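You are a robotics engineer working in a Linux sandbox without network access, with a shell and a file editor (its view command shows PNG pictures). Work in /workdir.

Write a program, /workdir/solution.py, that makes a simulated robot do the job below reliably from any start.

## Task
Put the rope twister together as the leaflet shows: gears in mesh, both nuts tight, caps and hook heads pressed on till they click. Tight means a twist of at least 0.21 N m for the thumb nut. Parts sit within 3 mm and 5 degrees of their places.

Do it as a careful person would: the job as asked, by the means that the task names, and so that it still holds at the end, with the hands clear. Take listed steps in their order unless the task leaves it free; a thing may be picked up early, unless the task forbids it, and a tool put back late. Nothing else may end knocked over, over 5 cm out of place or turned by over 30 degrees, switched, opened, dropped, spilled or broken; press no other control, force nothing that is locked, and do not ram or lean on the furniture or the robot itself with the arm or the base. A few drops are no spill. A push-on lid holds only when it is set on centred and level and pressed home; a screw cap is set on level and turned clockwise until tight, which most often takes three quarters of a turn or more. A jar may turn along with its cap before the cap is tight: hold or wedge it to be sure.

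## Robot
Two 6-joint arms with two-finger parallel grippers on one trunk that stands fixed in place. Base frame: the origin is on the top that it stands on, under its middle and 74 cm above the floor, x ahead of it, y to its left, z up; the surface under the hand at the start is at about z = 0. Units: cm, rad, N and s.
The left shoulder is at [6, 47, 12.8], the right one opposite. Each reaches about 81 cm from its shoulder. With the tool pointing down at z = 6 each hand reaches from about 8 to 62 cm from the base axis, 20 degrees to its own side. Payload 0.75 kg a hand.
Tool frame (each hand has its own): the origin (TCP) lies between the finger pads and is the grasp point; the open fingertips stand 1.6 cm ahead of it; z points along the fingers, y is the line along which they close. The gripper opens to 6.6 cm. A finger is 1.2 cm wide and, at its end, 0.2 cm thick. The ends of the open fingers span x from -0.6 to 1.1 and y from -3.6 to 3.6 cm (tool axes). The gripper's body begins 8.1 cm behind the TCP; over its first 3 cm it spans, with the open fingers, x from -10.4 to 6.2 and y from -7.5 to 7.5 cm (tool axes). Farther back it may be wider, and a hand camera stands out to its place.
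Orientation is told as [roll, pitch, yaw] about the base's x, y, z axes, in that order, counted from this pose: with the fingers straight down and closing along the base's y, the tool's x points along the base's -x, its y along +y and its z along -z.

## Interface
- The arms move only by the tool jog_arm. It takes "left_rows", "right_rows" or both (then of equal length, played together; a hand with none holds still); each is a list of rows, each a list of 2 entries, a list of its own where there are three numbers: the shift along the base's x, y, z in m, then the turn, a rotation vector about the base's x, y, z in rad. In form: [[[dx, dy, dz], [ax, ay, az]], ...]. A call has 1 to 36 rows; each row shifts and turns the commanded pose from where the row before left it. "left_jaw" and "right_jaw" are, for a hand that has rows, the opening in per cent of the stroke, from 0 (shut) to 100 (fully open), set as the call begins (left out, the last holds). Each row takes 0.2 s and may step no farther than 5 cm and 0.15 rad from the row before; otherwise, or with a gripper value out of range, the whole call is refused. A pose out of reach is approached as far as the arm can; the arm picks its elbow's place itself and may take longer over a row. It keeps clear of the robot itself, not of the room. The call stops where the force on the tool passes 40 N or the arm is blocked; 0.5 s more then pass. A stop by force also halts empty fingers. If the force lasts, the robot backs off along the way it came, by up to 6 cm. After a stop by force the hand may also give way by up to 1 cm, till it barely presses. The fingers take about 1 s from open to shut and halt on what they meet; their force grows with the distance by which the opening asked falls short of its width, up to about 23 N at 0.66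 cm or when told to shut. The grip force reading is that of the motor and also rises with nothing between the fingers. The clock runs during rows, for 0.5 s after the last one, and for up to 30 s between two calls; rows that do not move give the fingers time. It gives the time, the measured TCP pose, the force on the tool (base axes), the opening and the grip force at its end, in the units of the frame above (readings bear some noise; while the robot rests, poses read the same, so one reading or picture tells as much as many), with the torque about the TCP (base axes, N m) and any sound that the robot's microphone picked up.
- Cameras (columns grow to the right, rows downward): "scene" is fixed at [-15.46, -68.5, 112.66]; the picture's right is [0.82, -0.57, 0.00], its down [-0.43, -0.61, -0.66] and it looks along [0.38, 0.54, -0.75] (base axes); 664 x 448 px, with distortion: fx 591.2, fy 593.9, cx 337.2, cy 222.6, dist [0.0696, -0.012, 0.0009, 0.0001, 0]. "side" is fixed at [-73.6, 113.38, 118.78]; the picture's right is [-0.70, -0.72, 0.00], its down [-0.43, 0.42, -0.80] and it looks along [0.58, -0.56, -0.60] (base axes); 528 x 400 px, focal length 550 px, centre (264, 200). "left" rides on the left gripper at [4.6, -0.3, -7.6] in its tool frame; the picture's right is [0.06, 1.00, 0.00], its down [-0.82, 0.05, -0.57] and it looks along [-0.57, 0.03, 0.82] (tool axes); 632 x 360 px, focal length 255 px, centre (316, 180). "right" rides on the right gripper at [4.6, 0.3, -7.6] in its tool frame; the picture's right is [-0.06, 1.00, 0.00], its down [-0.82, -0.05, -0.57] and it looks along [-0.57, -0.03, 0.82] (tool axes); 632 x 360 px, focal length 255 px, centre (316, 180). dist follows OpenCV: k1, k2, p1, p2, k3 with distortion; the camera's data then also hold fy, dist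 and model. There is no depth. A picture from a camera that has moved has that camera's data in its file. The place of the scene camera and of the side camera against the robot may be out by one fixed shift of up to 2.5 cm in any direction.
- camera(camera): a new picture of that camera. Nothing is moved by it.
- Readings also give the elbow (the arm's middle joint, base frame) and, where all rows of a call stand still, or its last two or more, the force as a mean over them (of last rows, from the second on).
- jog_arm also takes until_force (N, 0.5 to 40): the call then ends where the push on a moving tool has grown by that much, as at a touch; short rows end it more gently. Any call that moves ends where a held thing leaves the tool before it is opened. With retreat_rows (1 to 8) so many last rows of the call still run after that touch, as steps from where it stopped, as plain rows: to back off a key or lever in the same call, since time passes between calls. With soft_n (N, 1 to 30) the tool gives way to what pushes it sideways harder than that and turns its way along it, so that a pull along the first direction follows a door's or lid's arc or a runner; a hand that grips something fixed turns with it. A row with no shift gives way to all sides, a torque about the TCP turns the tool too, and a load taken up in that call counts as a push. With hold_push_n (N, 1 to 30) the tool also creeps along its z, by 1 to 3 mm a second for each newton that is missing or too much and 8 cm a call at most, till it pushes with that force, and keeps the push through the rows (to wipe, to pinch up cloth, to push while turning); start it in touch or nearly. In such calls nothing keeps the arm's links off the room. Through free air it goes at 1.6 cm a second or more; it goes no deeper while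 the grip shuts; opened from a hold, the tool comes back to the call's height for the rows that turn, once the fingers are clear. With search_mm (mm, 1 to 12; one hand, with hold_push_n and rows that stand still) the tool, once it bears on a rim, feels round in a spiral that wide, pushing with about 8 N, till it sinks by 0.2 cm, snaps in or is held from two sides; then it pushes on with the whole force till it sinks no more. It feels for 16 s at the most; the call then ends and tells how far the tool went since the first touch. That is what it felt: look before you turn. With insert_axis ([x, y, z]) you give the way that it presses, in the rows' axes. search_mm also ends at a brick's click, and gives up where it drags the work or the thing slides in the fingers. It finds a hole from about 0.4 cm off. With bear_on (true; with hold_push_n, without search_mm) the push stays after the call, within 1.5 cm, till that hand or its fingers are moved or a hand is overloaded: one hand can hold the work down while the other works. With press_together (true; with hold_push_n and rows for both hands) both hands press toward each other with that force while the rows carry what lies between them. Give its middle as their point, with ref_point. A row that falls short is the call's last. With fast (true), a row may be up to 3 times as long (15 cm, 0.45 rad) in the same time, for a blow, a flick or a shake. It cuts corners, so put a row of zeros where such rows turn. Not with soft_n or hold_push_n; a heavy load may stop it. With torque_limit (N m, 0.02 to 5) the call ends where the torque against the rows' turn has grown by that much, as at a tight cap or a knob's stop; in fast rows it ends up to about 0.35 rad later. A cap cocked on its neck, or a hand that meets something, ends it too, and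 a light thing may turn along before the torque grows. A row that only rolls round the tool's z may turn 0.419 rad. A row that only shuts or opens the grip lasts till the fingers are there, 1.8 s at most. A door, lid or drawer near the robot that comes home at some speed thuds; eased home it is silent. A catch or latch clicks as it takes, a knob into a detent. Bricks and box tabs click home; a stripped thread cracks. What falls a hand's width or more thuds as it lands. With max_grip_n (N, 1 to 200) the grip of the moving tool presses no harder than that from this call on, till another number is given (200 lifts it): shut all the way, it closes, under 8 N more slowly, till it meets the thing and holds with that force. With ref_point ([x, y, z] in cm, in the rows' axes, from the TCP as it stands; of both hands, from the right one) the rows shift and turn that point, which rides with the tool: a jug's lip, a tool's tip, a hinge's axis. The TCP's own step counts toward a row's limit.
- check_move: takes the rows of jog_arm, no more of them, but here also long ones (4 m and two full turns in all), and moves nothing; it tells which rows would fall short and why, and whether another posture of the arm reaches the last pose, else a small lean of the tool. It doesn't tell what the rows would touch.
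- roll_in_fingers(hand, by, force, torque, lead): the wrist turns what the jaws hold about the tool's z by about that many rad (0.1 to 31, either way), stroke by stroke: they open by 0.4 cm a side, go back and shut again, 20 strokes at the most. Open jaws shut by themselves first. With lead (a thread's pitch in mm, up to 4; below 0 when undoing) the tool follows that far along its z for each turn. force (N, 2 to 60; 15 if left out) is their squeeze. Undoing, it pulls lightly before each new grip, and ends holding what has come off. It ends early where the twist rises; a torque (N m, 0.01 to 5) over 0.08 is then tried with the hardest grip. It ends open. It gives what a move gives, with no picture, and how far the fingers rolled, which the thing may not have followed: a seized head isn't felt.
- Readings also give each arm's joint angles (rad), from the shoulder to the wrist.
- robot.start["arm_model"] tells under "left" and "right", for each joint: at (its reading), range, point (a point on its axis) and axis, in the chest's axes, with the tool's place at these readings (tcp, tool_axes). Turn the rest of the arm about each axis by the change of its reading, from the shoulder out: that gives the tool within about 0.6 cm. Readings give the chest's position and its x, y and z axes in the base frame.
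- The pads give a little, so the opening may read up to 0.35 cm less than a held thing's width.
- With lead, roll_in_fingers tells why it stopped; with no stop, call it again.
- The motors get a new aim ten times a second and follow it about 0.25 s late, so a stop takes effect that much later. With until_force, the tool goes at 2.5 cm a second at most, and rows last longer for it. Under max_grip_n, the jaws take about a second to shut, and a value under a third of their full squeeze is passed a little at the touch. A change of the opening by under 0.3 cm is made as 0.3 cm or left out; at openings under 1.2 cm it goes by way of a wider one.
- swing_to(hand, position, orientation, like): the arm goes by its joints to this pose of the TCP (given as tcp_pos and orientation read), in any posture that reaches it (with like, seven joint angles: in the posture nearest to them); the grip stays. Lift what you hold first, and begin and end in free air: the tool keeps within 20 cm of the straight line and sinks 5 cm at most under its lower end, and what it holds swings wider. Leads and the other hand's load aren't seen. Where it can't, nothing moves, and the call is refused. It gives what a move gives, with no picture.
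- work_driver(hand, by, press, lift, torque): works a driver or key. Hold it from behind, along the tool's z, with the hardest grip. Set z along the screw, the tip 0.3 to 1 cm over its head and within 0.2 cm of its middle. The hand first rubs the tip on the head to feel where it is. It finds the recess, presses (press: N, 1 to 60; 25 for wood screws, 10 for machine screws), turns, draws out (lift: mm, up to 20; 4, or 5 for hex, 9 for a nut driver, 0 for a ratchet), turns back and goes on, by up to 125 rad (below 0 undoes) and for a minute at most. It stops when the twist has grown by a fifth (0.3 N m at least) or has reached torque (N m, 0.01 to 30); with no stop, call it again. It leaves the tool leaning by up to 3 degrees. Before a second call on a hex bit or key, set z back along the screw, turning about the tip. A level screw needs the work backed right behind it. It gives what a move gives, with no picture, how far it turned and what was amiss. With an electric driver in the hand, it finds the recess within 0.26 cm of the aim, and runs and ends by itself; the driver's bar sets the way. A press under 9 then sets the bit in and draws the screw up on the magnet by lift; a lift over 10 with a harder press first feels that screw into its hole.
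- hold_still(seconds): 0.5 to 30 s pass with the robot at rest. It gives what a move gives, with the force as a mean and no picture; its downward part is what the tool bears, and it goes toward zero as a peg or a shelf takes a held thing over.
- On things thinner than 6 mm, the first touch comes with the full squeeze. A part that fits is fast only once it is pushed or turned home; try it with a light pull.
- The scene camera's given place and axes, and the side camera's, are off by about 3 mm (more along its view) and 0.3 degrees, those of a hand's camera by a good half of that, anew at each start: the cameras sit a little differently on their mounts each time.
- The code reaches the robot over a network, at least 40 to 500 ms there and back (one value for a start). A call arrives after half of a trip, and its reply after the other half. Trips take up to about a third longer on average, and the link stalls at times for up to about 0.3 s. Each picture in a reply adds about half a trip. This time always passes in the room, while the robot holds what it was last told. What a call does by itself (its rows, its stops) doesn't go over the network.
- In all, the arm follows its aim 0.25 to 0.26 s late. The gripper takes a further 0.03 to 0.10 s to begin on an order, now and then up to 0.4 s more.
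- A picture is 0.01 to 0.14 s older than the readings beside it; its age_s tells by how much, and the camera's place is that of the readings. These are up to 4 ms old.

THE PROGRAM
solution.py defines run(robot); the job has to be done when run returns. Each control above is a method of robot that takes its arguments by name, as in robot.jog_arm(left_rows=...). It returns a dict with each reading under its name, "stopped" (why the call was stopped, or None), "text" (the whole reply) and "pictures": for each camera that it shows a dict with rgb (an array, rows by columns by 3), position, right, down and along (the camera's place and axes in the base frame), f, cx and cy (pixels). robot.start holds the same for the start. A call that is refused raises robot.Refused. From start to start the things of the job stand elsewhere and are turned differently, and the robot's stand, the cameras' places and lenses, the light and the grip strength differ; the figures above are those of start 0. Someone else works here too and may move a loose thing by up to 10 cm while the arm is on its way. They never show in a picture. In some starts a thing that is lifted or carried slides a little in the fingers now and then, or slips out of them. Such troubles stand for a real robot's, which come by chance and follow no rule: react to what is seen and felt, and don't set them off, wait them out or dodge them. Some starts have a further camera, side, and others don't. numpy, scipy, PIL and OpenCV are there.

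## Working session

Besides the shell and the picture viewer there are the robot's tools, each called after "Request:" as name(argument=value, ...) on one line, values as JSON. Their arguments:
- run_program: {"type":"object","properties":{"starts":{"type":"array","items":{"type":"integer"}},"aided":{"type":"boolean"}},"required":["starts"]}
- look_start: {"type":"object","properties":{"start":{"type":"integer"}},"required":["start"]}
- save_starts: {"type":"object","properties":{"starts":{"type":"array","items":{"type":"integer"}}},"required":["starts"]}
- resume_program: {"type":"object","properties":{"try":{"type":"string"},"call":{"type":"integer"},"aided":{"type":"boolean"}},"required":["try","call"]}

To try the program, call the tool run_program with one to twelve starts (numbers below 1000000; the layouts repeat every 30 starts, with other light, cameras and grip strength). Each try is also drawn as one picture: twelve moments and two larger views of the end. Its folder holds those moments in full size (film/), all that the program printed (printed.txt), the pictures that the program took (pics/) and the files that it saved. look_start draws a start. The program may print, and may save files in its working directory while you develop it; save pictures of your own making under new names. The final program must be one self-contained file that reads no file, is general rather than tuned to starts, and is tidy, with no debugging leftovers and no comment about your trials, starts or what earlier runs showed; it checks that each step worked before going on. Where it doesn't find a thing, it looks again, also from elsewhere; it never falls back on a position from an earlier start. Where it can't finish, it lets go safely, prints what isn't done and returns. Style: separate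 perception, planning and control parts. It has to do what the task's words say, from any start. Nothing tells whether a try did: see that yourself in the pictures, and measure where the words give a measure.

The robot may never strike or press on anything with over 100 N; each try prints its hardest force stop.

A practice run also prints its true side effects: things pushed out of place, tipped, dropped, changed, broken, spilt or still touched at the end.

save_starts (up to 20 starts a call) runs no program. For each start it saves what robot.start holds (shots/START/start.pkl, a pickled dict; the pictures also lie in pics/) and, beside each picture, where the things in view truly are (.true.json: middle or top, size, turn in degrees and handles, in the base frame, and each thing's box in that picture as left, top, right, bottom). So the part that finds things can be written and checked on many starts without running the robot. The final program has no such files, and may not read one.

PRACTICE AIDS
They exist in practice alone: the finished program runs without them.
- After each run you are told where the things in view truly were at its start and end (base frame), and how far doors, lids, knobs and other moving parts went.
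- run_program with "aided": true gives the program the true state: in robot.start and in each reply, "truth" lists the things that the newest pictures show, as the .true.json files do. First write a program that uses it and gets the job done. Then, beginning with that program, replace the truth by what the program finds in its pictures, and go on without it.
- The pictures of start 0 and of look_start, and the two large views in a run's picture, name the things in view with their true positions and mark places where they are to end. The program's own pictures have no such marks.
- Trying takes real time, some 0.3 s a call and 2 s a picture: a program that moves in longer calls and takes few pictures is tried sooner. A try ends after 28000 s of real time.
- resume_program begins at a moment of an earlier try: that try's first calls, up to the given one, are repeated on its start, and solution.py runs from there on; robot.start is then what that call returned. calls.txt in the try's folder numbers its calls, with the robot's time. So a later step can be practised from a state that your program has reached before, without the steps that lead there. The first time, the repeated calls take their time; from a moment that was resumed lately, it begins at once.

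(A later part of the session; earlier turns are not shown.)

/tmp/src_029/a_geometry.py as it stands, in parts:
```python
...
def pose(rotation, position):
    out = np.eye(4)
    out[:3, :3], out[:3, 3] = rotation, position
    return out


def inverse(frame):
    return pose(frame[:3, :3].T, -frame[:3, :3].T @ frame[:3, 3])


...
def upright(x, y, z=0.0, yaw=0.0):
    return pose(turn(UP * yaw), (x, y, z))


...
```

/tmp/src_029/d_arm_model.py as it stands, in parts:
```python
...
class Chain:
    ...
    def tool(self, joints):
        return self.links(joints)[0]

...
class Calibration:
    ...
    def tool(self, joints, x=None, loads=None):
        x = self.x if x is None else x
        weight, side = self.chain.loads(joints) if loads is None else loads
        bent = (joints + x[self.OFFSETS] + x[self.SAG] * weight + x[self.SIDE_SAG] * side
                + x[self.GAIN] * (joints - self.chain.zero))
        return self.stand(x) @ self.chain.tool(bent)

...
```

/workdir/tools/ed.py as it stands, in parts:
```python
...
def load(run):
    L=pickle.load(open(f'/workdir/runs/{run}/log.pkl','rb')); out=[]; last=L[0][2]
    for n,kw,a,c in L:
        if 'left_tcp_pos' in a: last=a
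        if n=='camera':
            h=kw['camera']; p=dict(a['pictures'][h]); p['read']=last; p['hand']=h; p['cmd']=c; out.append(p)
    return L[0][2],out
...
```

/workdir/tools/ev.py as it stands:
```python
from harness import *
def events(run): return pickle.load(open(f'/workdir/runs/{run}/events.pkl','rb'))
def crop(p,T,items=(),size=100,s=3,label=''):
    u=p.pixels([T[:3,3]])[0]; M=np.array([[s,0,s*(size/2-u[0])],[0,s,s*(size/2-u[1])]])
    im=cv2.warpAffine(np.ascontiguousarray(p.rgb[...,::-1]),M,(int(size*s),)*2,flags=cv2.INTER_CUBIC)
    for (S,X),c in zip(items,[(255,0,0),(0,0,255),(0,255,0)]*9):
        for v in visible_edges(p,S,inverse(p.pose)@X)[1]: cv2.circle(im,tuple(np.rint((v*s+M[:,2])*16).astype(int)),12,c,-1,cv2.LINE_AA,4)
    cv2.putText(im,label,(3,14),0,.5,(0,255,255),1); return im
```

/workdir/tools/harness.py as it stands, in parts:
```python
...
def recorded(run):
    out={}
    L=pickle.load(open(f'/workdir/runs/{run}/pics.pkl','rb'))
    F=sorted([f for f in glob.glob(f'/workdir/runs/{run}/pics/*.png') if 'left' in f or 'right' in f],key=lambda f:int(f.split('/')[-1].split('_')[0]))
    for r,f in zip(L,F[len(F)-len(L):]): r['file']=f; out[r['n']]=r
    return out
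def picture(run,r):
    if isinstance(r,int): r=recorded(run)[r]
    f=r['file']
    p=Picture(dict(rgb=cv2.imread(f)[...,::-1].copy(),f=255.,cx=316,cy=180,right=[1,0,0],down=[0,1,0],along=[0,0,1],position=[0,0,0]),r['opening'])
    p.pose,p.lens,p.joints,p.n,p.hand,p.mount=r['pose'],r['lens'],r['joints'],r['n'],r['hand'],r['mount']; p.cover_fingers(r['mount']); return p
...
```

Request:
run_program(starts=[36,37,38,39,40,41,42,43,44,45,46,47], aided=true)

```text
start 36: the program ran to its end; ended at 428 s after 222 calls; force stops 0; side effects: none; picture: runs/033_start36/film.png
truly, at the start (base frame, cm): centre gear middle [21.3, 37.4, 1.7], turned 155.0 degrees; crank gear middle [15.8, 17.3, 3.2], turned 69.0 degrees; horseshoe plate middle [41.2, 35.0, 0.5], turned -92.0 degrees; small gear middle [38.0, -22.1, 2.0], turned -51.0 degrees; small gear middle [25.9, -4.9, 2.0], turned -10.0 degrees; small gear middle [18.4, 6.3, 2.0], turned -1.0 degrees; plate spacer middle [30.6, 45.7, 0.7], turned 150.0 degrees; plate spacer middle [27.2, 25.3, 0.7], turned -145.0 degrees; hook head middle [46.2, 4.6, 2.1], turned -159.0 degrees; hook head middle [29.1, 36.0, 2.1], turned -177.0 degrees; hook head middle [26.1, 0.4, 2.1], turned -111.0 degrees; thumb nut middle [21.3, 0.5, 0.9], turned -94.0 degrees; axle cap middle [33.3, -0.1, 0.8], turned -164.0 degrees; thumb nut middle [36.7, -6.5, 0.9], turned -137.0 degrees; axle cap middle [41.7, -6.5, 0.8], turned 180.0 degrees; dowel blank middle [47.0, -52.7, 2.8], turned -90.0 degrees
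truly, at the end (base frame, cm): centre gear middle [32.5, 16.7, 5.8], turned 148.0 degrees; crank gear middle [11.9, 13.0, 3.2], turned 67.0 degrees; horseshoe plate middle [41.2, 35.0, 0.5], turned -92.0 degrees; small gear middle [38.0, -22.1, 2.0], turned -51.0 degrees; small gear middle [25.9, -4.9, 2.0], turned -10.0 degrees; small gear middle [18.5, 6.0, 2.0], turned 5.0 degrees; plate spacer middle [36.8, 43.6, 0.7], turned 139.0 degrees; plate spacer middle [26.8, 29.9, 0.7], turned 150.0 degrees; hook head middle [46.2, 4.6, 2.1], turned -159.0 degrees; hook head middle [29.0, 35.7, 2.1], turned -176.0 degrees; hook head middle [25.7, 0.5, 2.1], turned -110.0 degrees; thumb nut middle [21.3, 0.5, 0.9], turned -94.0 degrees; axle cap middle [33.3, -0.1, 0.8], turned -164.0 degrees; thumb nut middle [15.3, 1.9, 0.9], turned -115.0 degrees; axle cap middle [41.7, -6.5, 0.8], turned 180.0 degrees; guide bridge middle [31.5, -30.8, 1.1], turned -90.0 degrees

start 37: the program ran to its end; ended at 559 s after 368 calls; force stops 0; side effects: none; picture: runs/033_start37/film.png
truly, at the start (base frame, cm): centre gear middle [15.3, 32.8, 1.7], turned 100.0 degrees; crank gear middle [25.1, -4.9, 3.2], turned 139.0 degrees; horseshoe plate middle [40.9, 35.2, 0.5], turned -83.0 degrees; small gear middle [22.6, 18.1, 2.0], turned -51.0 degrees; small gear middle [42.5, -18.4, 2.0], turned -105.0 degrees; small gear middle [57.4, -16.9, 2.0], turned 102.0 degrees; plate spacer middle [17.2, 10.3, 0.7], turned 116.0 degrees; plate spacer middle [11.5, 11.5, 0.7], turned -41.0 degrees; hook head middle [45.4, 23.4, 2.1], turned -80.0 degrees; hook head middle [24.5, 38.4, 2.1], turned 155.0 degrees; hook head middle [41.6, -2.2, 2.1], turned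 -18.0 degrees; thumb nut middle [31.4, -14.6, 0.9], turned -34.0 degrees; axle cap middle [52.1, -14.5, 0.8], turned -86.0 degrees; thumb nut middle [41.8, -11.9, 0.9], turned -82.0 degrees; axle cap middle [37.5, -7.1, 0.8], turned 124.0 degrees; dowel blank middle [47.0, -52.7, 2.8], turned -90.0 degrees
truly, at the end (base frame, cm): centre gear middle [34.5, 14.8, 3.5], turned 156.0 degrees; crank gear middle [27.5, -4.7, 3.2], turned 132.0 degrees; horseshoe plate middle [44.9, 35.5, 0.5], turned -80.0 degrees; small gear middle [39.0, 12.1, 3.8], turned -65.0 degrees; small gear middle [34.2, 18.0, 5.0], turned -36.0 degrees; small gear middle [57.4, -16.9, 2.0], turned 102.0 degrees; plate spacer middle [17.0, 9.8, 0.7], turned 115.0 degrees; plate spacer middle [17.0, 11.9, 0.7], turned -43.0 degrees; hook head middle [45.4, 23.4, 2.1], turned -80.0 degrees; hook head middle [24.5, 38.4, 2.1], turned 155.0 degrees; hook head middle [41.6, -2.2, 2.1], turned -18.0 degrees; thumb nut middle [31.4, -14.6, 0.9], turned -34.0 degrees; axle cap middle [19.9, 1.2, 0.8], turned 120.0 degrees; thumb nut middle [41.8, -11.9, 0.9], turned -82.0 degrees; axle cap middle [37.7, -6.8, 0.8], turned 124.0 degrees; guide bridge middle [31.5, -30.8, 1.1], turned -90.0 degrees

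start 38: the program ran to its end; ended at 726 s after 366 calls; force stops 0; side effects: none; picture: runs/033_start38/film.png
truly, at the start (base frame, cm): centre gear middle [22.5, 27.2, 1.7], turned -126.0 degrees; crank gear middle [23.9, -2.1, 3.2], turned 138.0 degrees; horseshoe plate middle [44.5, 40.3, 0.5], turned 133.0 degrees; small gear middle [29.2, -11.9, 2.0], turned 68.0 degrees; small gear middle [42.3, -14.1, 2.0], turned 41.0 degrees; small gear middle [32.9, -20.8, 2.0], turned 111.0 degrees; plate spacer middle [7.9, 33.5, 0.7], turned -172.0 degrees; plate spacer middle [22.8, 16.6, 0.7], turned -171.0 degrees; hook head middle [30.9, 33.6, 2.1], turned -178.0 degrees; hook head middle [32.0, 26.7, 2.1], turned -148.0 degrees; hook head middle [42.1, -2.0, 2.1], turned -3.0 degrees; thumb nut middle [37.9, -4.4, 0.9], turned -9.0 degrees; axle cap middle [35.9, -14.6, 0.8], turned 167.0 degrees; thumb nut middle [18.2, 13.6, 0.9], turned -164.0 degrees; axle cap middle [13.2, -2.4, 0.8], turned 118.0 degrees; rope twister leaflet middle [57.3, 4.8, 13.3], turned -89.0 degrees
truly, at the end (base frame, cm): centre gear middle [34.5, 14.8, 3.5], turned -171.0 degrees; crank gear middle [34.6, 11.7, 7.7], turned -76.0 degrees; horseshoe plate middle [44.5, 40.3, 0.5], turned 133.0 degrees; small gear middle [39.0, 12.2, 3.8], turned 130.0 degrees; small gear middle [30.0, 12.2, 3.8], turned 100.0 degrees; small gear middle [34.5, 20.0, 3.8], turned 160.0 degrees; plate spacer middle [7.9, 33.5, 0.7], turned -172.0 degrees; plate spacer middle [23.0, 16.4, 0.7], turned -172.0 degrees; hook head middle [30.9, 33.3, 2.1], turned -178.0 degrees; hook head middle [28.4, 30.5, 1.0], turned -143.0 degrees; hook head middle [42.1, -2.0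, 2.1], turned -3.0 degrees; thumb nut middle [37.9, -4.4, 0.9], turned -9.0 degrees; axle cap middle [35.9, -14.6, 0.8], turned 167.0 degrees; thumb nut middle [16.2, 10.0, 0.9], turned 106.0 degrees; axle cap middle [18.8, -10.3, 0.8], turned 117.0 degrees; guide bridge middle [31.5, -30.7, 1.1], turned -90.0 degrees

start 39: the program ran to its end; ended at 813 s after 445 calls; force stops 0; side effects: none; picture: runs/033_start39/film.png
truly, at the start (base frame, cm): centre gear middle [14.6, 24.8, 1.7], turned 32.0 degrees; crank gear middle [40.0, -9.6, 3.2], turned -142.0 degrees; horseshoe plate middle [22.4, 43.2, 0.5], turned 98.0 degrees; small gear middle [37.5, -20.7, 2.0], turned 108.0 degrees; small gear middle [28.7, -4.0, 2.0], turned 69.0 degrees; small gear middle [30.5, -19.2, 2.0], turned 3.0 degrees; plate spacer middle [25.9, 33.6, 0.7], turned 105.0 degrees; plate spacer middle [47.1, 13.1, 0.7], turned -71.0 degrees; hook head middle [35.0, 32.9, 2.1], turned 174.0 degrees; hook head middle [43.2, 42.9, 2.1], turned -118.0 degrees; hook head middle [48.2, -10.7, 2.1], turned 11.0 degrees; thumb nut middle [16.1, 13.3, 0.9], turned 52.0 degrees; axle cap middle [46.5, 1.6, 0.8], turned 137.0 degrees; thumb nut middle [24.0, 16.3, 0.9], turned 154.0 degrees; axle cap middle [22.9, 2.8, 0.8], turned 72.0 degrees; guide bridge middle [31.5, -30.7, 1.1], turned -90.0 degrees
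truly, at the end (base frame, cm): centre gear middle [34.5, 14.8, 3.5], turned 7.0 degrees; crank gear middle [34.6, 7.6, 5.0], turned -76.0 degrees; horseshoe plate middle [23.7, 42.5, 0.5], turned 77.0 degrees; small gear middle [30.0, 12.2, 3.8], turned 149.0 degrees; small gear middle [39.0, 12.2, 3.8], turned 90.0 degrees; small gear middle [34.5, 20.0, 3.8], turned 75.0 degrees; plate spacer middle [37.9, 16.4, 3.3], turned -24.0 degrees; plate spacer middle [47.1, 12.9, 0.7], turned -68.0 degrees; hook head middle [35.0, 32.9, 2.1], turned 174.0 degrees; hook head middle [35.4, 36.9, 1.0], turned -115.0 degrees; hook head middle [49.1, -7.5, 1.0], turned -25.0 degrees; thumb nut middle [16.1, 13.3, 0.9], turned 52.0 degrees; axle cap middle [46.5, 1.6, 0.8], turned 137.0 degrees; thumb nut middle [23.7, 16.4, 0.9], turned 156.0 degrees; axle cap middle [22.9, 2.8, 0.8], turned 72.0 degrees; guide bridge middle [31.5, -30.7, 1.1], turned -90.0 degrees

start 40: the program ran to its end; ended at 641 s after 412 calls; force stops 0; side effects: none; picture: runs/033_start40/film.png
truly, at the start (base frame, cm): centre gear middle [37.3, 32.8, 1.7], turned 131.0 degrees; crank gear middle [13.8, -11.7, 3.2], turned -30.0 degrees; horseshoe plate middle [37.0, 47.3, 0.5], turned -1.0 degrees; small gear middle [9.9, 17.5, 2.0], turned 112.0 degrees; small gear middle [24.1, -5.6, 2.0], turned -55.0 degrees; small gear middle [15.1, 8.9, 2.0], turned -107.0 degrees; plate spacer middle [13.3, 26.6, 0.7], turned -108.0 degrees; plate spacer middle [18.9, 43.7, 0.7], turned -125.0 degrees; hook head middle [17.3, 15.5, 2.1], turned 120.0 degrees; hook head middle [36.1, -0.6, 2.1], turned -174.0 degrees; hook head middle [24.9, -14.0, 2.1], turned 140.0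 degrees; thumb nut middle [44.9, -15.3, 0.9], turned -42.0 degrees; axle cap middle [32.2, -14.0, 0.8], turned -133.0 degrees; thumb nut middle [37.2, -6.2, 0.9], turned -27.0 degrees; axle cap middle [38.7, 4.9, 0.8], turned -120.0 degrees; dowel blank middle [42.0, -47.7, 2.8], turned -90.0 degrees
truly, at the end (base frame, cm): centre gear middle [29.5, 19.7, 3.5], turned 59.0 degrees; crank gear middle [29.4, 12.6, 5.0], turned -112.0 degrees; horseshoe plate middle [29.9, 18.4, 6.2], turned -93.0 degrees; small gear middle [29.5, 25.0, 3.8], turned 140.0 degrees; small gear middle [25.0, 17.1, 3.8], turned 167.0 degrees; small gear middle [34.0, 17.1, 3.8], turned -72.0 degrees; plate spacer middle [34.0, 22.3, 2.5], turned 177.0 degrees; plate spacer middle [25.0, 22.3, 2.5], turned -141.0 degrees; hook head middle [17.6, 15.3, 2.1], turned 123.0 degrees; hook head middle [36.1, -0.6, 2.1], turned -174.0 degrees; hook head middle [32.3, -18.2, 1.0], turned 60.0 degrees; thumb nut middle [45.7, -13.7, 0.9], turned -40.0 degrees; axle cap middle [32.2, -14.0, 0.8], turned -133.0 degrees; thumb nut middle [37.0, -6.0, 0.9], turned -27.0 degrees; axle cap middle [43.8, -0.9, 0.9], turned -141.0 degrees; rope twister leaflet middle [56.2, 18.4, 13.3], turned -89.0 degrees

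start 41: the program ran to its end; ended at 840 s after 453 calls; force stops 0; side effects: none; picture: runs/033_start41/film.png
truly, at the start (base frame, cm): centre gear middle [25.3, 39.6, 1.7], turned -53.0 degrees; crank gear middle [44.4, 28.5, 3.2], turned 67.0 degrees; horseshoe plate middle [49.6, 46.8, 0.5], turned 107.0 degrees; small gear middle [32.1, -20.9, 2.0], turned 96.0 degrees; small gear middle [21.0, -10.4, 2.0], turned -178.0 degrees; small gear middle [46.2, -12.3, 2.0], turned -111.0 degrees; plate spacer middle [8.4, 34.7, 0.7], turned 69.0 degrees; plate spacer middle [47.6, 14.0, 0.7], turned 173.0 degrees; hook head middle [17.1, 16.5, 2.1], turned -1.0 degrees; hook head middle [15.0, 9.7, 2.1], turned -168.0 degrees; hook head middle [16.3, -0.8, 2.1], turned -24.0 degrees; thumb nut middle [21.0, 5.4, 0.9], turned -56.0 degrees; axle cap middle [46.9, -17.3, 0.8], turned -87.0 degrees; thumb nut middle [48.2, -5.2, 0.9], turned 151.0 degrees; axle cap middle [58.1, -14.1, 0.8], turned -113.0 degrees; guide bridge middle [31.5, -30.7, 1.1], turned -90.0 degrees
truly, at the end (base frame, cm): centre gear middle [34.5, 14.8, 3.5], turned -121.0 degrees; crank gear middle [34.3, 7.7, 5.0], turned -112.0 degrees; horseshoe plate middle [36.4, 14.1, 5.4], turned -91.0 degrees; small gear middle [34.5, 20.0, 3.8], turned 138.0 degrees; small gear middle [39.0, 12.2, 3.8], turned -164.0 degrees; small gear middle [30.0, 12.2, 3.8], turned -103.0 degrees; plate spacer middle [30.0, 17.4, 2.5], turned 113.0 degrees; plate spacer middle [39.0, 17.3, 2.5], turned 173.0 degrees; hook head middle [17.8, 12.5, 1.0], turned 19.0 degrees; hook head middle [15.0, 9.5, 2.1], turned -168.0 degrees; hook head middle [16.0, -0.8, 2.1], turned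 -21.0 degrees; thumb nut middle [20.9, 5.2, 0.9], turned -62.0 degrees; axle cap middle [23.0, -0.9, 0.8], turned -62.0 degrees; thumb nut middle [48.2, -5.2, 0.9], turned 151.0 degrees; axle cap middle [58.1, -14.1, 0.8], turned -113.0 degrees; guide bridge middle [31.5, -30.7, 1.1], turned -90.0 degrees

start 42: the program ran to its end; ended at 804 s after 463 calls; force stops 0; side effects: none; picture: runs/033_start42/film.png
truly, at the start (base frame, cm): centre gear middle [20.3, 8.9, 1.7], turned -37.0 degrees; crank gear middle [25.1, -5.1, 3.2], turned 173.0 degrees; horseshoe plate middle [37.3, 39.2, 0.5], turned -126.0 degrees; small gear middle [51.6, -21.1, 2.0], turned 135.0 degrees; small gear middle [43.8, -4.8, 2.0], turned -154.0 degrees; small gear middle [46.8, 25.7, 2.0], turned -123.0 degrees; plate spacer middle [20.0, 21.9, 0.7], turned -61.0 degrees; plate spacer middle [36.8, 26.4, 0.7], turned 143.0 degrees; hook head middle [12.7, 28.7, 2.1], turned 107.0 degrees; hook head middle [46.0, 14.7, 2.1], turned -101.0 degrees; hook head middle [15.7, 20.2, 2.1], turned -112.0 degrees; thumb nut middle [29.1, -13.3, 0.9], turned -172.0 degrees; axle cap middle [47.7, 2.3, 0.8], turned -104.0 degrees; thumb nut middle [16.2, -7.5, 0.9], turned -42.0 degrees; axle cap middle [40.8, -22.3, 0.8], turned -166.0 degrees; rope twister leaflet middle [61.7, 12.8, 13.3], turned -90.0 degrees
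truly, at the end (base frame, cm): centre gear middle [34.5, 14.8, 3.5], turned 20.0 degrees; crank gear middle [34.6, 7.6, 5.0], turned -69.0 degrees; horseshoe plate middle [34.5, 15.6, 3.6], turned -90.0 degrees; small gear middle [30.0, 12.1, 3.8], turned -151.0 degrees; small gear middle [34.5, 19.9, 3.8], turned -90.0 degrees; small gear middle [39.0, 12.2, 3.8], turned -121.0 degrees; plate spacer middle [30.0, 17.3, 2.4], turned -87.0 degrees; plate spacer middle [39.0, 17.3, 2.4], turned -111.0 degrees; hook head middle [12.9, 28.5, 2.1], turned 108.0 degrees; hook head middle [47.1, 19.3, 2.1], turned -179.0 degrees; hook head middle [12.0, 24.1, 1.0], turned -144.0 degrees; thumb nut middle [29.4, -13.0, 0.9], turned -170.0 degrees; axle cap middle [47.7, 2.3, 0.8], turned -104.0 degrees; thumb nut middle [36.4, 16.7, 4.4], turned 150.0 degrees; axle cap middle [39.1, -20.4, 0.8], turned -170.0 degrees; guide bridge middle [31.5, -30.7, 1.1], turned -90.0 degrees

start 43: the program ran to its end; ended at 1110 s after 652 calls; force stops 0; side effects: none; picture: runs/033_start43/film.png
truly, at the start (base frame, cm): centre gear middle [19.5, 27.6, 1.7], turned 6.0 degrees; crank gear middle [24.0, -6.0, 3.2], turned -6.0 degrees; horseshoe plate middle [41.7, 33.8, 0.5], turned -88.0 degrees; small gear middle [36.7, -17.2, 2.0], turned 44.0 degrees; small gear middle [44.9, -0.2, 2.0], turned 18.0 degrees; small gear middle [35.8, -4.9, 2.0], turned -139.0 degrees; plate spacer middle [45.5, 5.3, 0.7], turned 98.0 degrees; plate spacer middle [21.1, 15.6, 0.7], turned 167.0 degrees; hook head middle [26.6, 43.0, 2.1], turned -57.0 degrees; hook head middle [9.3, 32.4, 2.1], turned -151.0 degrees; hook head middle [30.0, 31.2, 2.1], turned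 92.0 degrees; thumb nut middle [20.4, -14.5, 0.9], turned 1.0 degrees; axle cap middle [15.8, 1.6, 0.8], turned 82.0 degrees; thumb nut middle [44.4, -15.8, 0.9], turned 38.0 degrees; axle cap middle [14.3, 20.8, 0.8], turned 5.0 degrees; guide bridge middle [31.5, -30.8, 1.1], turned -90.0 degrees
truly, at the end (base frame, cm): centre gear middle [34.5, 14.8, 3.5], turned 59.0 degrees; crank gear middle [34.6, 7.6, 5.0], turned -66.0 degrees; horseshoe plate middle [34.5, 15.6, 3.6], turned -90.0 degrees; small gear middle [34.5, 19.9, 3.8], turned 91.0 degrees; small gear middle [30.0, 12.1, 3.8], turned 31.0 degrees; small gear middle [39.0, 12.1, 3.8], turned -118.0 degrees; plate spacer middle [29.9, 17.4, 2.5], turned -112.0 degrees; plate spacer middle [39.0, 17.4, 2.4], turned 76.0 degrees; hook head middle [26.4, 43.0, 2.1], turned -57.0 degrees; hook head middle [9.5, 32.5, 1.0], turned -84.0 degrees; hook head middle [26.7, 31.6, 1.0], turned 89.0 degrees; thumb nut middle [39.0, 17.3, 5.0], turned 177.0 degrees; axle cap middle [15.7, -3.1, 0.8], turned -84.0 degrees; thumb nut middle [32.1, 18.1, 5.0], turned -103.0 degrees; axle cap middle [15.0, 36.6, 0.8], turned -18.0 degrees; guide bridge middle [31.5, -30.8, 1.1], turned -90.0 degrees

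start 44: the program ran to its end; ended at 1529 s after 767 calls; force stops 0; side effects: none; picture: runs/033_start44/film.png
truly, at the start (base frame, cm): centre gear middle [20.6, 36.2, 1.7], turned 116.0 degrees; crank gear middle [10.8, -2.9, 3.2], turned 67.0 degrees; horseshoe plate middle [42.8, 46.3, 0.5], turned -78.0 degrees; small gear middle [16.6, 20.0, 2.0], turned 38.0 degrees; small gear middle [41.7, -8.4, 2.0], turned 49.0 degrees; small gear middle [27.9, -14.5, 2.0], turned 49.0 degrees; plate spacer middle [29.2, 33.1, 0.7], turned -29.0 degrees; plate spacer middle [18.2, 44.9, 0.7], turned 116.0 degrees; hook head middle [39.9, -1.8, 2.1], turned 29.0 degrees; hook head middle [32.9, 2.4, 2.1], turned 13.0 degrees; hook head middle [37.8, 3.0, 2.1], turned 106.0 degrees; thumb nut middle [51.3, -14.0, 0.9], turned 129.0 degrees; axle cap middle [45.7, 4.5, 0.8], turned -177.0 degrees; thumb nut middle [33.3, -5.1, 0.9], turned 31.0 degrees; axle cap middle [24.5, -0.7, 0.8], turned 143.0 degrees; dowel blank middle [47.0, -47.7, 2.8], turned -90.0 degrees
truly, at the end (base frame, cm): centre gear middle [34.5, 19.8, 3.5], turned 139.0 degrees; crank gear middle [34.1, 13.0, 5.0], turned 177.0 degrees; horseshoe plate middle [34.4, 20.7, 3.6], turned -91.0 degrees; small gear middle [39.0, 17.1, 3.8], turned -71.0 degrees; small gear middle [30.0, 17.2, 3.8], turned -54.0 degrees; small gear middle [34.5, 25.0, 3.8], turned -36.0 degrees; hook head middle [43.4, -3.5, 1.0], turned 94.0 degrees; hook head middle [32.7, 2.2, 2.1], turned 7.0 degrees; hook head middle [37.7, 2.8, 2.1], turned 109.0 degrees; thumb nut middle [30.0, 22.4, 5.0], turned -54.0 degrees; axle cap middle [45.7, 4.5, 0.8], turned -177.0 degrees; thumb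 nut middle [39.0, 22.4, 5.0], turned 119.0 degrees; axle cap middle [33.6, 22.1, 3.9], turned 121.0 degrees; guide bridge middle [31.5, -25.8, 1.1], turned -90.0 degrees; grooved backer middle [44.5, -26.0, 1.5], turned -90.0 degrees; rope twister leaflet middle [61.7, 17.8, 13.3], turned -90.0 degrees

start 45: the program ran to its end; ended at 1599 s after 796 calls; force stops 0; side effects: none; picture: runs/033_start45/film.png
truly, at the start (base frame, cm): centre gear middle [34.3, 27.9, 1.7], turned -5.0 degrees; crank gear middle [11.1, 9.6, 3.2], turned 123.0 degrees; horseshoe plate middle [43.5, 42.8, 0.5], turned -26.0 degrees; small gear middle [44.5, 6.2, 2.0], turned 89.0 degrees; small gear middle [41.7, -21.2, 2.0], turned 159.0 degrees; small gear middle [26.1, -4.7, 2.0], turned 58.0 degrees; plate spacer middle [24.5, 27.7, 0.7], turned -45.0 degrees; plate spacer middle [23.3, 32.7, 0.7], turned -170.0 degrees; hook head middle [44.5, 0.6, 2.1], turned 116.0 degrees; hook head middle [19.1, 6.4, 2.1], turned -9.0 degrees; hook head middle [56.3, -20.4, 2.1], turned -143.0 degrees; thumb nut middle [19.0, -9.0, 0.9], turned -44.0 degrees; axle cap middle [44.7, 15.0, 0.8], turned 81.0 degrees; thumb nut middle [30.1, -14.1, 0.9], turned -28.0 degrees; axle cap middle [39.3, -11.6, 0.8], turned -152.0 degrees; dowel blank middle [47.0, -52.7, 2.8], turned -90.0 degrees
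truly, at the end (base frame, cm): centre gear middle [34.5, 14.8, 3.5], turned 40.0 degrees; crank gear middle [11.1, 9.6, 3.2], turned 123.0 degrees; horseshoe plate middle [43.5, 42.8, 0.5], turned -26.0 degrees; small gear middle [39.0, 12.1, 3.8], turned -120.0 degrees; small gear middle [34.5, 19.9, 3.8], turned -135.0 degrees; small gear middle [41.9, 11.2, 3.8], turned -121.0 degrees; plate spacer middle [24.5, 27.7, 0.7], turned -45.0 degrees; plate spacer middle [23.3, 32.7, 0.7], turned -170.0 degrees; hook head middle [44.5, 0.6, 2.1], turned 116.0 degrees; hook head middle [19.1, 6.4, 2.1], turned -9.0 degrees; hook head middle [56.3, -20.4, 2.1], turned -143.0 degrees; thumb nut middle [19.0, -9.0, 0.9], turned -44.0 degrees; axle cap middle [44.7, 15.0, 0.8], turned 81.0 degrees; thumb nut middle [30.1, -14.1, 0.9], turned -28.0 degrees; axle cap middle [39.3, -11.6, 0.8], turned -152.0 degrees; guide bridge middle [31.5, -30.8, 1.1], turned -90.0 degrees
rkdir/tools/tracing.py", line 16, in g
    r=f(*a,**k)
  File "/workdir/src/p_control.py", line 351, in fill
    raise Trouble(f"the {kind.name} would not go home" + (f" ({troubles[-1]})" if troubles else ""))
core.Trouble: the small gear would not go home (no small gear is to be seen within reach)

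start 46: the program ran to its end; ended at 1472 s after 835 calls; force stops 0; side effects: none; picture: runs/033_start46/film.png
truly, at the start (base frame, cm): centre gear middle [15.0, 29.5, 1.7], turned -161.0 degrees; crank gear middle [26.4, -0.4, 3.2], turned -64.0 degrees; horseshoe plate middle [38.6, 39.7, 0.5], turned 136.0 degrees; small gear middle [19.9, 10.0, 2.0], turned -51.0 degrees; small gear middle [63.1, -7.2, 2.0], turned 56.0 degrees; small gear middle [35.8, -3.9, 2.0], turned -102.0 degrees; plate spacer middle [23.0, 33.7, 0.7], turned 101.0 degrees; plate spacer middle [25.9, 46.0, 0.7], turned -2.0 degrees; hook head middle [38.5, 1.8, 2.1], turned -166.0 degrees; hook head middle [46.5, 25.1, 2.1], turned -44.0 degrees; hook head middle [43.0, -9.8, 2.1], turned -139.0 degrees; thumb nut middle [19.3, 18.5, 0.9], turned 156.0 degrees; axle cap middle [47.0, 2.2, 0.8], turned -165.0 degrees; thumb nut middle [28.9, -11.0, 0.9], turned 179.0 degrees; axle cap middle [45.0, -2.5, 0.8], turned -137.0 degrees; dowel blank middle [47.0, -47.7, 2.8], turned -90.0 degrees
truly, at the end (base frame, cm): centre gear middle [34.5, 19.8, 3.5], turned 170.0 degrees; crank gear middle [34.6, 12.6, 5.0], turned -79.0 degrees; horseshoe plate middle [34.5, 20.7, 3.6], turned -90.0 degrees; small gear middle [39.0, 17.1, 3.8], turned -14.0 degrees; small gear middle [30.0, 17.2, 3.8], turned 98.0 degrees; small gear middle [34.5, 24.9, 3.8], turned -66.0 degrees; plate spacer middle [39.1, 22.3, 2.4], turned -4.0 degrees; plate spacer middle [30.0, 22.3, 2.4], turned -47.0 degrees; hook head middle [34.5, 24.9, 6.7], turned 135.0 degrees; hook head middle [39.0, 17.1, 6.6], turned 67.0 degrees; hook head middle [34.4, 16.4, 4.0], turned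 -112.0 degrees; thumb nut middle [39.0, 22.4, 5.0], turned -36.0 degrees; axle cap middle [34.5, 13.0, 6.1], turned 135.0 degrees; thumb nut middle [30.0, 22.4, 5.0], turned -95.0 degrees; axle cap middle [34.5, 19.7, 6.1], turned -106.0 degrees; guide bridge middle [31.5, -25.8, 1.1], turned -90.0 degrees

start 47: the program ran to its end; ended at 536 s after 325 calls; force stops 0; side effects: none; picture: runs/033_start47/film.png
truly, at the start (base frame, cm): centre gear middle [12.2, 14.9, 1.7], turned -2.0 degrees; crank gear middle [21.2, -8.0, 3.2], turned 46.0 degrees; horseshoe plate middle [41.5, 45.6, 0.5], turned -97.0 degrees; small gear middle [19.2, 6.5, 2.0], turned 81.0 degrees; small gear middle [46.8, -18.9, 2.0], turned -48.0 degrees; small gear middle [41.2, -3.6, 2.0], turned -63.0 degrees; plate spacer middle [21.7, 37.5, 0.7], turned -48.0 degrees; plate spacer middle [22.4, 22.1, 0.7], turned 101.0 degrees; hook head middle [14.7, 37.3, 2.1], turned -29.0 degrees; hook head middle [46.6, 6.8, 2.1], turned -166.0 degrees; hook head middle [35.1, -11.8, 2.1], turned -71.0 degrees; thumb nut middle [13.0, 4.0, 0.9], turned -65.0 degrees; axle cap middle [9.9, -8.3, 0.8], turned -63.0 degrees; thumb nut middle [34.1, -22.7, 0.9], turned -139.0 degrees; axle cap middle [47.5, 12.8, 0.8], turned -126.0 degrees; dowel blank middle [47.0, -52.7, 2.8], turned -90.0 degrees
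truly, at the end (base frame, cm): centre gear middle [34.5, 14.8, 3.5], turned 70.0 degrees; crank gear middle [21.1, -11.3, 3.2], turned 25.0 degrees; horseshoe plate middle [41.5, 45.6, 0.5], turned -97.0 degrees; small gear middle [39.0, 12.2, 3.8], turned 82.0 degrees; small gear middle [31.2, 10.0, 4.3], turned 5.0 degrees; small gear middle [34.5, 20.0, 3.8], turned 23.0 degrees; plate spacer middle [17.9, 39.4, 0.7], turned 169.0 degrees; plate spacer middle [21.3, 27.4, 0.7], turned -33.0 degrees; hook head middle [14.7, 37.3, 2.1], turned -29.0 degrees; hook head middle [46.6, 6.8, 2.1], turned -166.0 degrees; hook head middle [35.1, -11.8, 2.1], turned -71.0 degrees; thumb nut middle [13.0, 4.0, 0.9], turned -65.0 degrees; axle cap middle [10.7, -20.5, 0.8], turned 74.0 degrees; thumb nut middle [34.1, -22.6, 0.9], turned -130.0 degrees; axle cap middle [47.5, 12.8, 0.8], turned -126.0 degrees; guide bridge middle [31.5, -30.8, 1.1], turned -90.0 degrees
```

```bash
cd /workdir; grep -h DROP runs/033_*/log.txt | sed 's/\[[^]]*\] (/(/; s/DROP //; s/(\[[^,]*,[^,]*,//' | sort | awk '{k=$1" "$2; $1="";$2=""; a[k]=a[k]";"$(NF-1)$NF} END{for(k in a) print k, a[k]}' | sed 's/\],/@/g; s/)//g' | sort; grep '!!' runs/033_*/log.txt | cut -d/ -f2- | sed 's/.log.txt//' | uniq -c; grep -v 'sight\|miss\|descended' runs/033_start45/log.txt | grep -m1 -B8 '!!' | cut -c1-200
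```

```text
base axle ;3.9@90
base centre ;5.8@52
base crank ;7.7@35
base hook ;4.0@92
base horseshoe ;5.4@21;6.2@9
base small ;4.3@23;5.0@0
base spacer ;3.3@31
base thumb ;4.4@57;5.0@0
table axle ;0.8@0;0.8@0;0.8@180
table crank ;3.2@0
table hook ;1.0@90;1.0@90;1.0@90;1.0@90;1.0@90;2.1@0;2.1@0;2.1@0;2.1@0;2.1@0;2.1@0;2.1@0;2.1@0;2.1@0;2.1@0
table small ;2.0@0
table spacer ;0.7@0;0.7@0;0.7@0;0.7@0
table thumb ;0.9@0;0.9@0;0.9@0;0.9@0;0.9@0;0.9@180
tipped axle ;0.8@0;0.8@0;0.8@180;0.9@90
tipped crank ;3.2@0;3.2@0
tipped hook ;1.0@90;1.0@90;1.0@90;1.0@90
tipped horseshoe ;0.5@0;0.5@0
tipped spacer ;0.7@180;0.7@180;0.7@180
tipped thumb ;0.9@0
      1 033_start36:!! TROUBLE a part is not where it should be
      1 033_start36:!! TROUBLE the right arm cannot reach [36. -6.  8.]
      1 033_start37:!! TROUBLE a part is not where it should be
      1 033_start37:!! TROUBLE the right arm cannot reach [ 52. -16.   9.]
      1 033_start39:!! TROUBLE a part is not where it should be
      1 033_start41:!! TROUBLE the right arm cannot reach [ 48. -16.   9.]
      1 033_start42:!! TROUBLE the left arm cannot reach [46. 14.  9.]
      1 033_start43:!! TROUBLE a part is not where it should be
      1 033_start44:!! TROUBLE a part is not where it should be
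      2 033_start45:!! TROUBLE a part is not where it should be
     10 033_start45:!! TROUBLE no small gear is to be seen within reach
      1 033_start45:!! TROUBLE the small gear would not go home (no small gear is to be seen within reach)
      1 033_start46:!! TROUBLE the left arm was stopped as it rose
      1 033_start46:!! TROUBLE the spacer has slid in the fingers
# 75 t132 jog_ l 6 [12.29 -2.82  0.3 ] {'left_jaw': 100.0} -> [40.97, 46.59, 23.51] F [-6.5, 0.3, -3.1] op 6.59  
# 77 t138 jog_ l 23 [-7.07 -4.36 -1.42] {'left_jaw': 100.0} -> [34.23, 42.16, 22.29] F [-4.6, 0.8, -2.4] op 6.59  
# 79 t141 jog_ l 10 [-16.17 -17.1    0.  ] {'left_jaw': 100.0} -> [18.49, 24.93, 22.0] F [3.0, -5.6, 2.6] op 6.59  
# 81 t144 jog_ l 8 [15.48  0.08 -3.07] {'left_jaw': 100.0} -> [33.45, 25.05, 19.39] F [1.2, -0.6, 4.8] op 6.59  
== checkpoint 82 prepared real 142 cpu 12
PICK centre gear left [34.15 27.58 0.00] yaw 15 tilt 0.0 lean 0.00 cost 0.0 
# 83 t152 jog_ l 5 [ 1.11  2.61 -9.58] {'left_jaw': 60.61} -> [34.74, 27.56, 10.02] F [0.3, -0.5, 1.0] op 3.99  
  again False 0.21 [34.15 27.58 0.00] yaw 15 tilt 0.0 (0.0 0.0 0.0|0 0 0) TRUE [39.2, 28.1, 1.7] yaw -4.0 tilt 0
!! TROUBLE a part is not where it should be
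```

```bash
cd /workdir && grep -v 'sight\|miss\|descended' runs/033_start45/log.txt | grep -m2 -B7 '!!' | tail -8 | cut -c1-200; grep -v 'sight\|miss\|descended' runs/033_start46/log.txt | grep -B5 -A2 '!!' | cut -c1-250; python3 - <<'E'
import sys; sys.path.insert(0,'/workdir/tools')
from ev import *
ims=[]
for d in sorted(glob.glob('/workdir/runs/033_*')):
    run=d.split('/')[-1]
    if not os.path.exists(d+'/scenes.pkl'): continue
    for sc in pickle.load(open(d+'/scenes.pkl','rb')):
        if sc['tag']=='base':
            r=recorded(run); p=picture(run,r[sc['ns'][0]]); ims.append(crop(p,upright(*sc['point']),size=230,s=1.3,label=run[9:]+' '+sc['kind']+' %d'%len(sc['ns'])))
while len(ims)%4: ims.append(ims[0]*0)
cv2.imwrite('/tmp/v.png',np.vstack([np.hstack(ims[i:i+4]) for i in range(0,len(ims),4)]))
E
```

```text
  lined (0, 0) (0.9 0.4 -2.1|9 3 2)
# 261 t505 jog_ l 3 [-0.02  0.01 -0.89]  -> [39.54, 12.0, 6.17] F [-2.2, 3.3, 12.3] op 1.05  
LOWER small gear False h 1.06 (1.2 -0.0 10.6|7 1 2)
# 262 t506 jog_ l 3 [ 0.04 -0.03  0.55]  -> [39.48, 12.08, 6.2] F [-4.4, 6.3, 2.6] op 1.05  
# 263 t507 jog_ l 3 [ 0.29 -0.28  4.16]  -> [39.52, 11.82, 7.96] F [0.1, 0.2, -4.5] op 1.05  
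# 264 t510 jog_ l 11 [-0.26  0.27 -2.62]  -> [39.58, 11.94, 7.65] F [1.3, -0.5, 3.4] op 1.05  
  follow False 0.44 (0.0 0.0 0.0|0 0 0) [38.89 11.61 4.35] yaw -166 tilt 0.4 TRUE [39.0, 12.1, 6.4] yaw -139.0 tilt 1
!! TROUBLE a part is not where it should be
  down centre gear 0.83
# 89 t145 jog_ l 1 [0. 0. 0.] {'left_jaw': 0.0} -> [15.07, 28.46, 3.05] F [2.0, -1.9, 8.7] op 2.28  
  pinched (-0.2 0.0 -0.4|-1 -0 1)
  load 227 [ 0.09 -0.03  3.2 ] bias (-0.0 -0.0 0.0|0 -1 0)
# 91 t147 jog_ l 5 [ 0.15 -0.44  5.02]  -> [14.98, 28.62, 7.13] F [-0.8, -0.5, 1.3] op 0.0 stopped in row 5 (left hand): the held thing left the tool; the commanded pose is now the measured one stopped in row 5 (left hand): the held thing left the to
!! TROUBLE the left arm was stopped as it rose
# 92 t149 jog_ l 3 [0. 0. 0.]  -> [14.98, 28.63, 7.12] F [-0.9, -1.1, 1.2] op 0.0  
# 93 t150 jog_ l 1 [0. 0. 0.] {'left_jaw': 12.88} -> [15.0, 28.63, 7.13] F [0.5, 1.2, 0.7] op 0.8  
--
  load 48 [ 0.24 -0.01  2.1 ] bias (-0.2 0.1 0.2|-4 -12 -0)
# 340 t560 jog_ l 5 [0.57 0.09 4.98]  -> [26.06, 46.17, 6.29] F [-0.2, -0.1, -5.7] op 1.66  
  follow True 0.87 (-0.7 0.1 2.6|3 95 -2) [24.78 45.28 4.04] yaw 0 tilt 5.3 TRUE [25.8, 45.9, 4.8] yaw -1.0 tilt 1
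# 342 t563 jog_ l 10 [  3.63 -24.55   4.24]  -> [29.98, 22.12, 10.68] F [-4.2, 5.4, -0.8] op 1.66  
  follow True 0.88 (0.4 0.0 -0.8|3 1 -5) [28.58 22.09 8.50] yaw -44 tilt 0.9 TRUE [29.8, 22.8, 9.2] yaw -46.0 tilt 5
!! TROUBLE the spacer has slid in the fingers
# 344 t565 jog_ l 3 [ 0.03  0.29 -0.18]  -> [30.03, 21.94, 10.66] F [-2.9, 2.6, -0.6] op 1.66  
# 345 t567 jog_ l 6 [-0.01 -0.05  5.77]  -> [30.08, 21.91, 15.28] F [-0.2, 0.0, -5.4] op 1.66  
```

View /tmp/v.png

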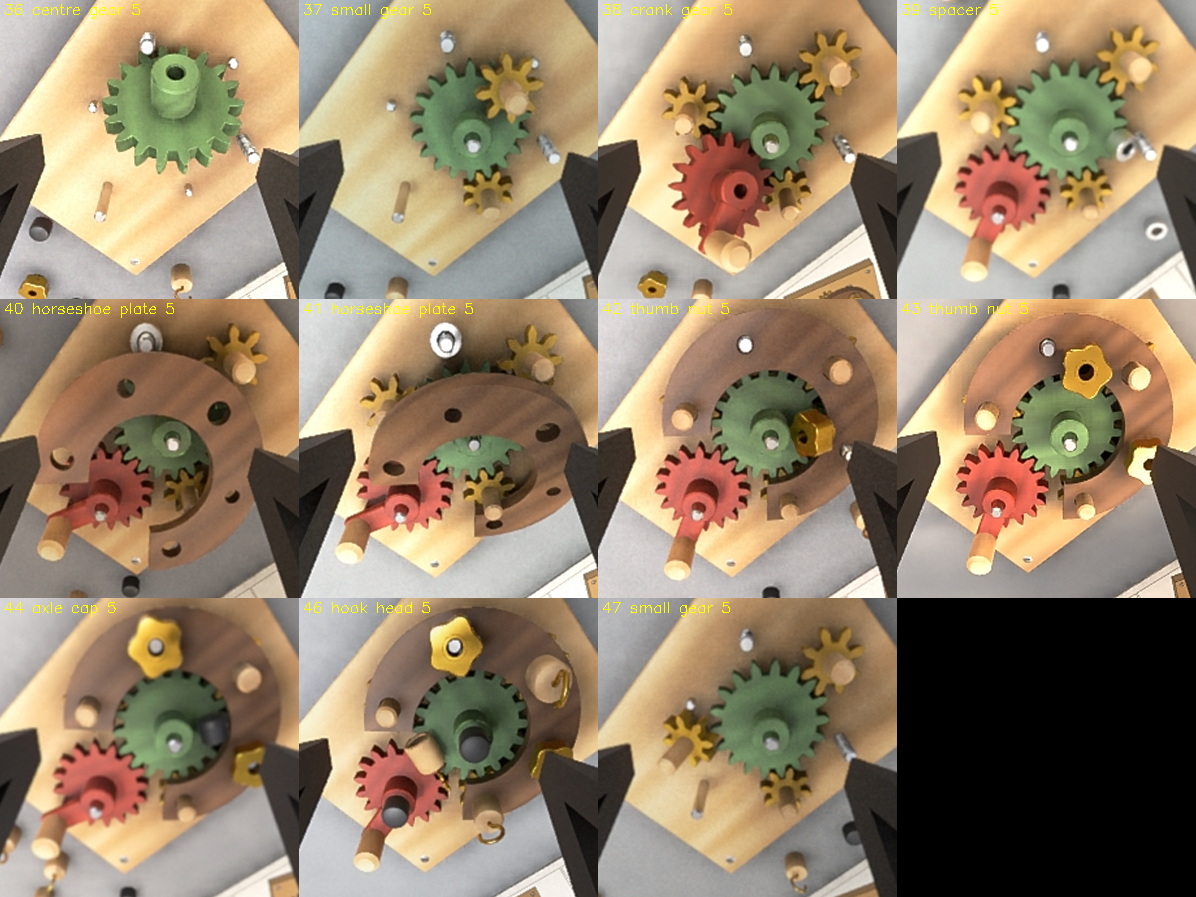

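```bash
cd /workdir && grep -v 'sight\|miss\|descended' runs/033_start45/log.txt | awk '/^# 245 /,/^# 275 /' | grep -v '^# 2[45]' | cut -c1-170; python3 - <<'E'
import sys; sys.path.insert(0,'/workdir/tools')
from ev import *
r=recorded('033_start45'); ns=[n for n in r if 243<n<268]; print(ns)
ims=[]
for n in ns[-10:]:
    p=picture('033_start45',r[n]); tool=p.pose@inverse(p.mount); ims.append(crop(p,tool@upright(.3,0,2.5),size=130,s=1.85,label=str(n)))
cv2.imwrite('/tmp/v.png',np.vstack([np.hstack(ims[i:i+5]) for i in range(0,10,5)]))
E
```

```text
[245, 247, 249, 254, 256, 258, 260, 265]Traceback (most recent call last):
  File "<stdin>", line 7, in <module>
    return _nx.concatenate(arrs, 0, dtype=dtype, casting=casting)
           ~~~~~~~~~~~~~~~^^^^^^^^^^^^^^^^^^^^^^^^^^^^^^^^^^^^^^^
ValueError: all the input array dimensions except for the concatenation axis must match exactly, but along dimension 1, the array at index 0 has size 1200 and the array at index 1 has size 720
```

View /tmp/v.png

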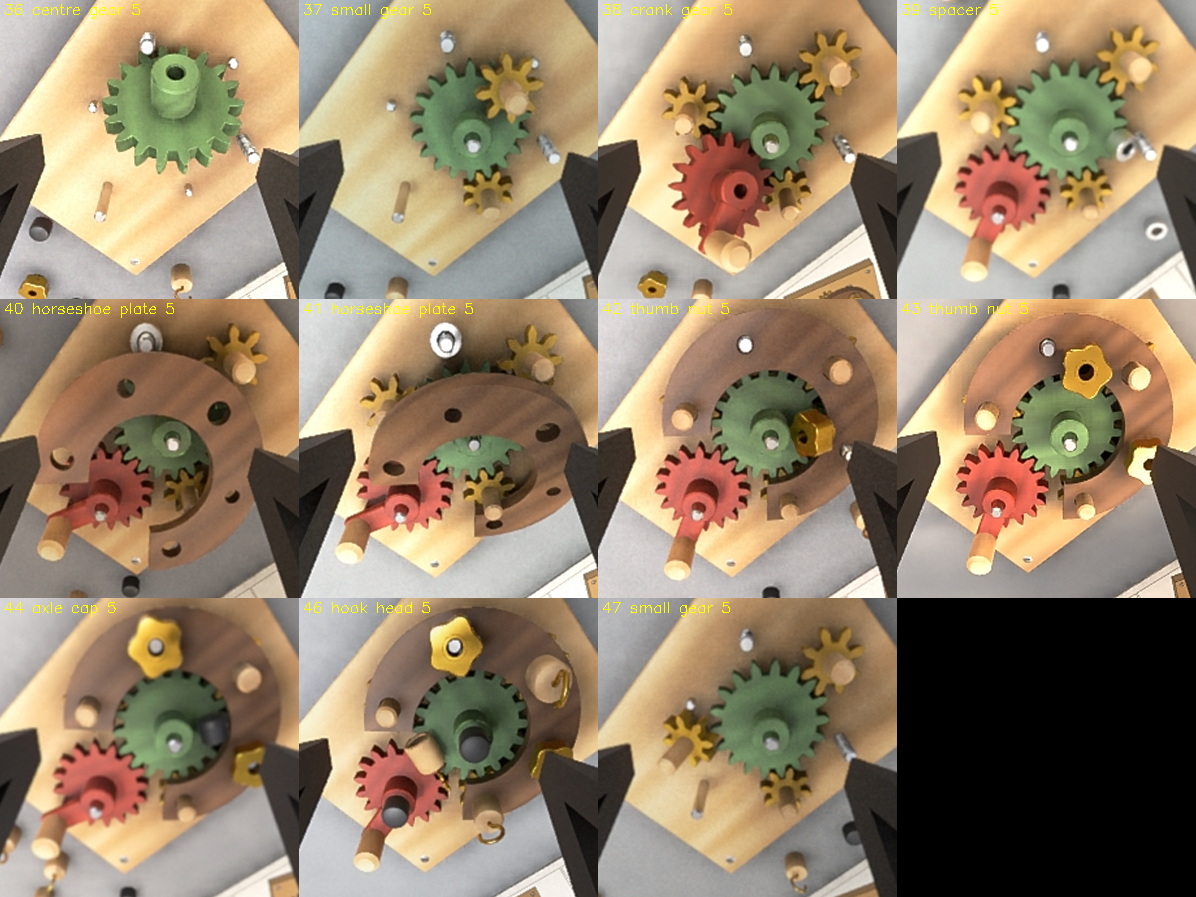

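```bash
cd /workdir && grep -v 'sight\|miss\|descended' runs/033_start45/log.txt | grep -m2 -B22 -A9 '!!' | tail -32 | grep -v '^# 2[45]' | cut -c1-150; python3 - <<'E'
import sys; sys.path.insert(0,'/workdir/tools')
from ev import *
r=recorded('033_start45'); ns=[n for n in r if 243<n<268]
ims=[]
for n in ns[-8:]:
    p=picture('033_start45',r[n]); tool=p.pose@inverse(p.mount); ims.append(crop(p,tool@upright(.3,0,2.5),size=150,s=2,label=str(n)))
cv2.imwrite('/tmp/v.png',np.vstack([np.hstack(ims[i:i+4]) for i in range(0,8,4)]))
E
```

```text
  follow True 1.01 (0.0 -0.0 -0.1|0 -1 -0) [38.74 11.67 3.39] yaw -166 tilt 0.3 TRUE [39.0, 12.1, 5.3] yaw -120.0 tilt 0
  lined (0, 0) (-0.2 -0.4 -0.1|4 1 3)
LOWER small gear False h 0.97 (0.7 -1.1 9.7|1 -3 3)
  follow True 0.96 (1.0 0.1 -0.6|-4 34 6) [38.85 11.74 4.46] yaw -166 tilt 1.7 TRUE [39.1, 12.1, 6.3] yaw -121.0 tilt 2
  follow True 1.03 (-0.1 -0.1 0.5|-3 8 4) [38.62 11.71 3.39] yaw -166 tilt 0.9 TRUE [38.9, 12.2, 5.3] yaw -121.0 tilt 1
  follow True 0.38 (-0.6 -0.4 0.6|12 -10 21) [38.69 11.66 3.39] yaw -167 tilt 1.4 TRUE [38.9, 12.2, 5.3] yaw -140.0 tilt 1
  follow True 0.41 (-0.2 0.1 1.0|-1 9 -2) [38.85 11.75 3.20] yaw -166 tilt 0.5 TRUE [39.0, 12.3, 5.2] yaw -139.0 tilt 1
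  lined (0, 0) (0.9 0.4 -2.1|9 3 2)
# 261 t505 jog_ l 3 [-0.02  0.01 -0.89]  -> [39.54, 12.0, 6.17] F [-2.2, 3.3, 12.3] op 1.05  
LOWER small gear False h 1.06 (1.2 -0.0 10.6|7 1 2)
# 262 t506 jog_ l 3 [ 0.04 -0.03  0.55]  -> [39.48, 12.08, 6.2] F [-4.4, 6.3, 2.6] op 1.05  
# 263 t507 jog_ l 3 [ 0.29 -0.28  4.16]  -> [39.52, 11.82, 7.96] F [0.1, 0.2, -4.5] op 1.05  
# 264 t510 jog_ l 11 [-0.26  0.27 -2.62]  -> [39.58, 11.94, 7.65] F [1.3, -0.5, 3.4] op 1.05  
  follow False 0.44 (0.0 0.0 0.0|0 0 0) [38.89 11.61 4.35] yaw -166 tilt 0.4 TRUE [39.0, 12.1, 6.4] yaw -139.0 tilt 1
!! TROUBLE a part is not where it should be
# 266 t512 jog_ l 3 [0. 0. 0.]  -> [39.55, 11.95, 7.55] F [0.5, 0.2, 3.3] op 1.05  
# 267 t514 jog_ l 6 [ 0.22 -0.2   7.52]  -> [39.68, 11.9, 12.89] F [0.4, 0.3, -4.6] op 1.05  
SETDOWN [37.00 28.00 0.00] yaw -168 tilt 0.0
# 268 t517 jog_ l 8 [-2.11 16.39 -6.6 ]  -> [37.64, 27.98, 8.72] F [1.5, -2.6, 2.6] op 1.05  
  follow True 0.59 (0.9 0.3 -1.0|1 10 141) [37.09 27.68 5.56] yaw -176 tilt 0.4 TRUE [37.2, 28.1, 7.5] yaw -131.0 tilt 0
# 270 t521 jog_ l 12 [-0.05  0.04 -3.78]  -> [37.62, 28.1, 5.09] F [1.4, -1.3, 3.2] op 1.05  
# 271 t523 jog_ l 7 [-0.07 -0.   -2.14]  -> [37.54, 28.11, 3.18] F [-0.5, 1.2, 18.8] op 1.05  
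# 272 t525 jog_ l 3 [ 0.02 -0.01  0.3 ]  -> [37.54, 28.11, 3.17] F [0.4, 1.0, 13.2] op 1.05  
# 273 t527 jog_ l 1 [0. 0. 0.] {'left_jaw': 28.79} -> [37.55, 28.11, 3.18] F [0.3, -0.2, 1.0] op 1.87  
```

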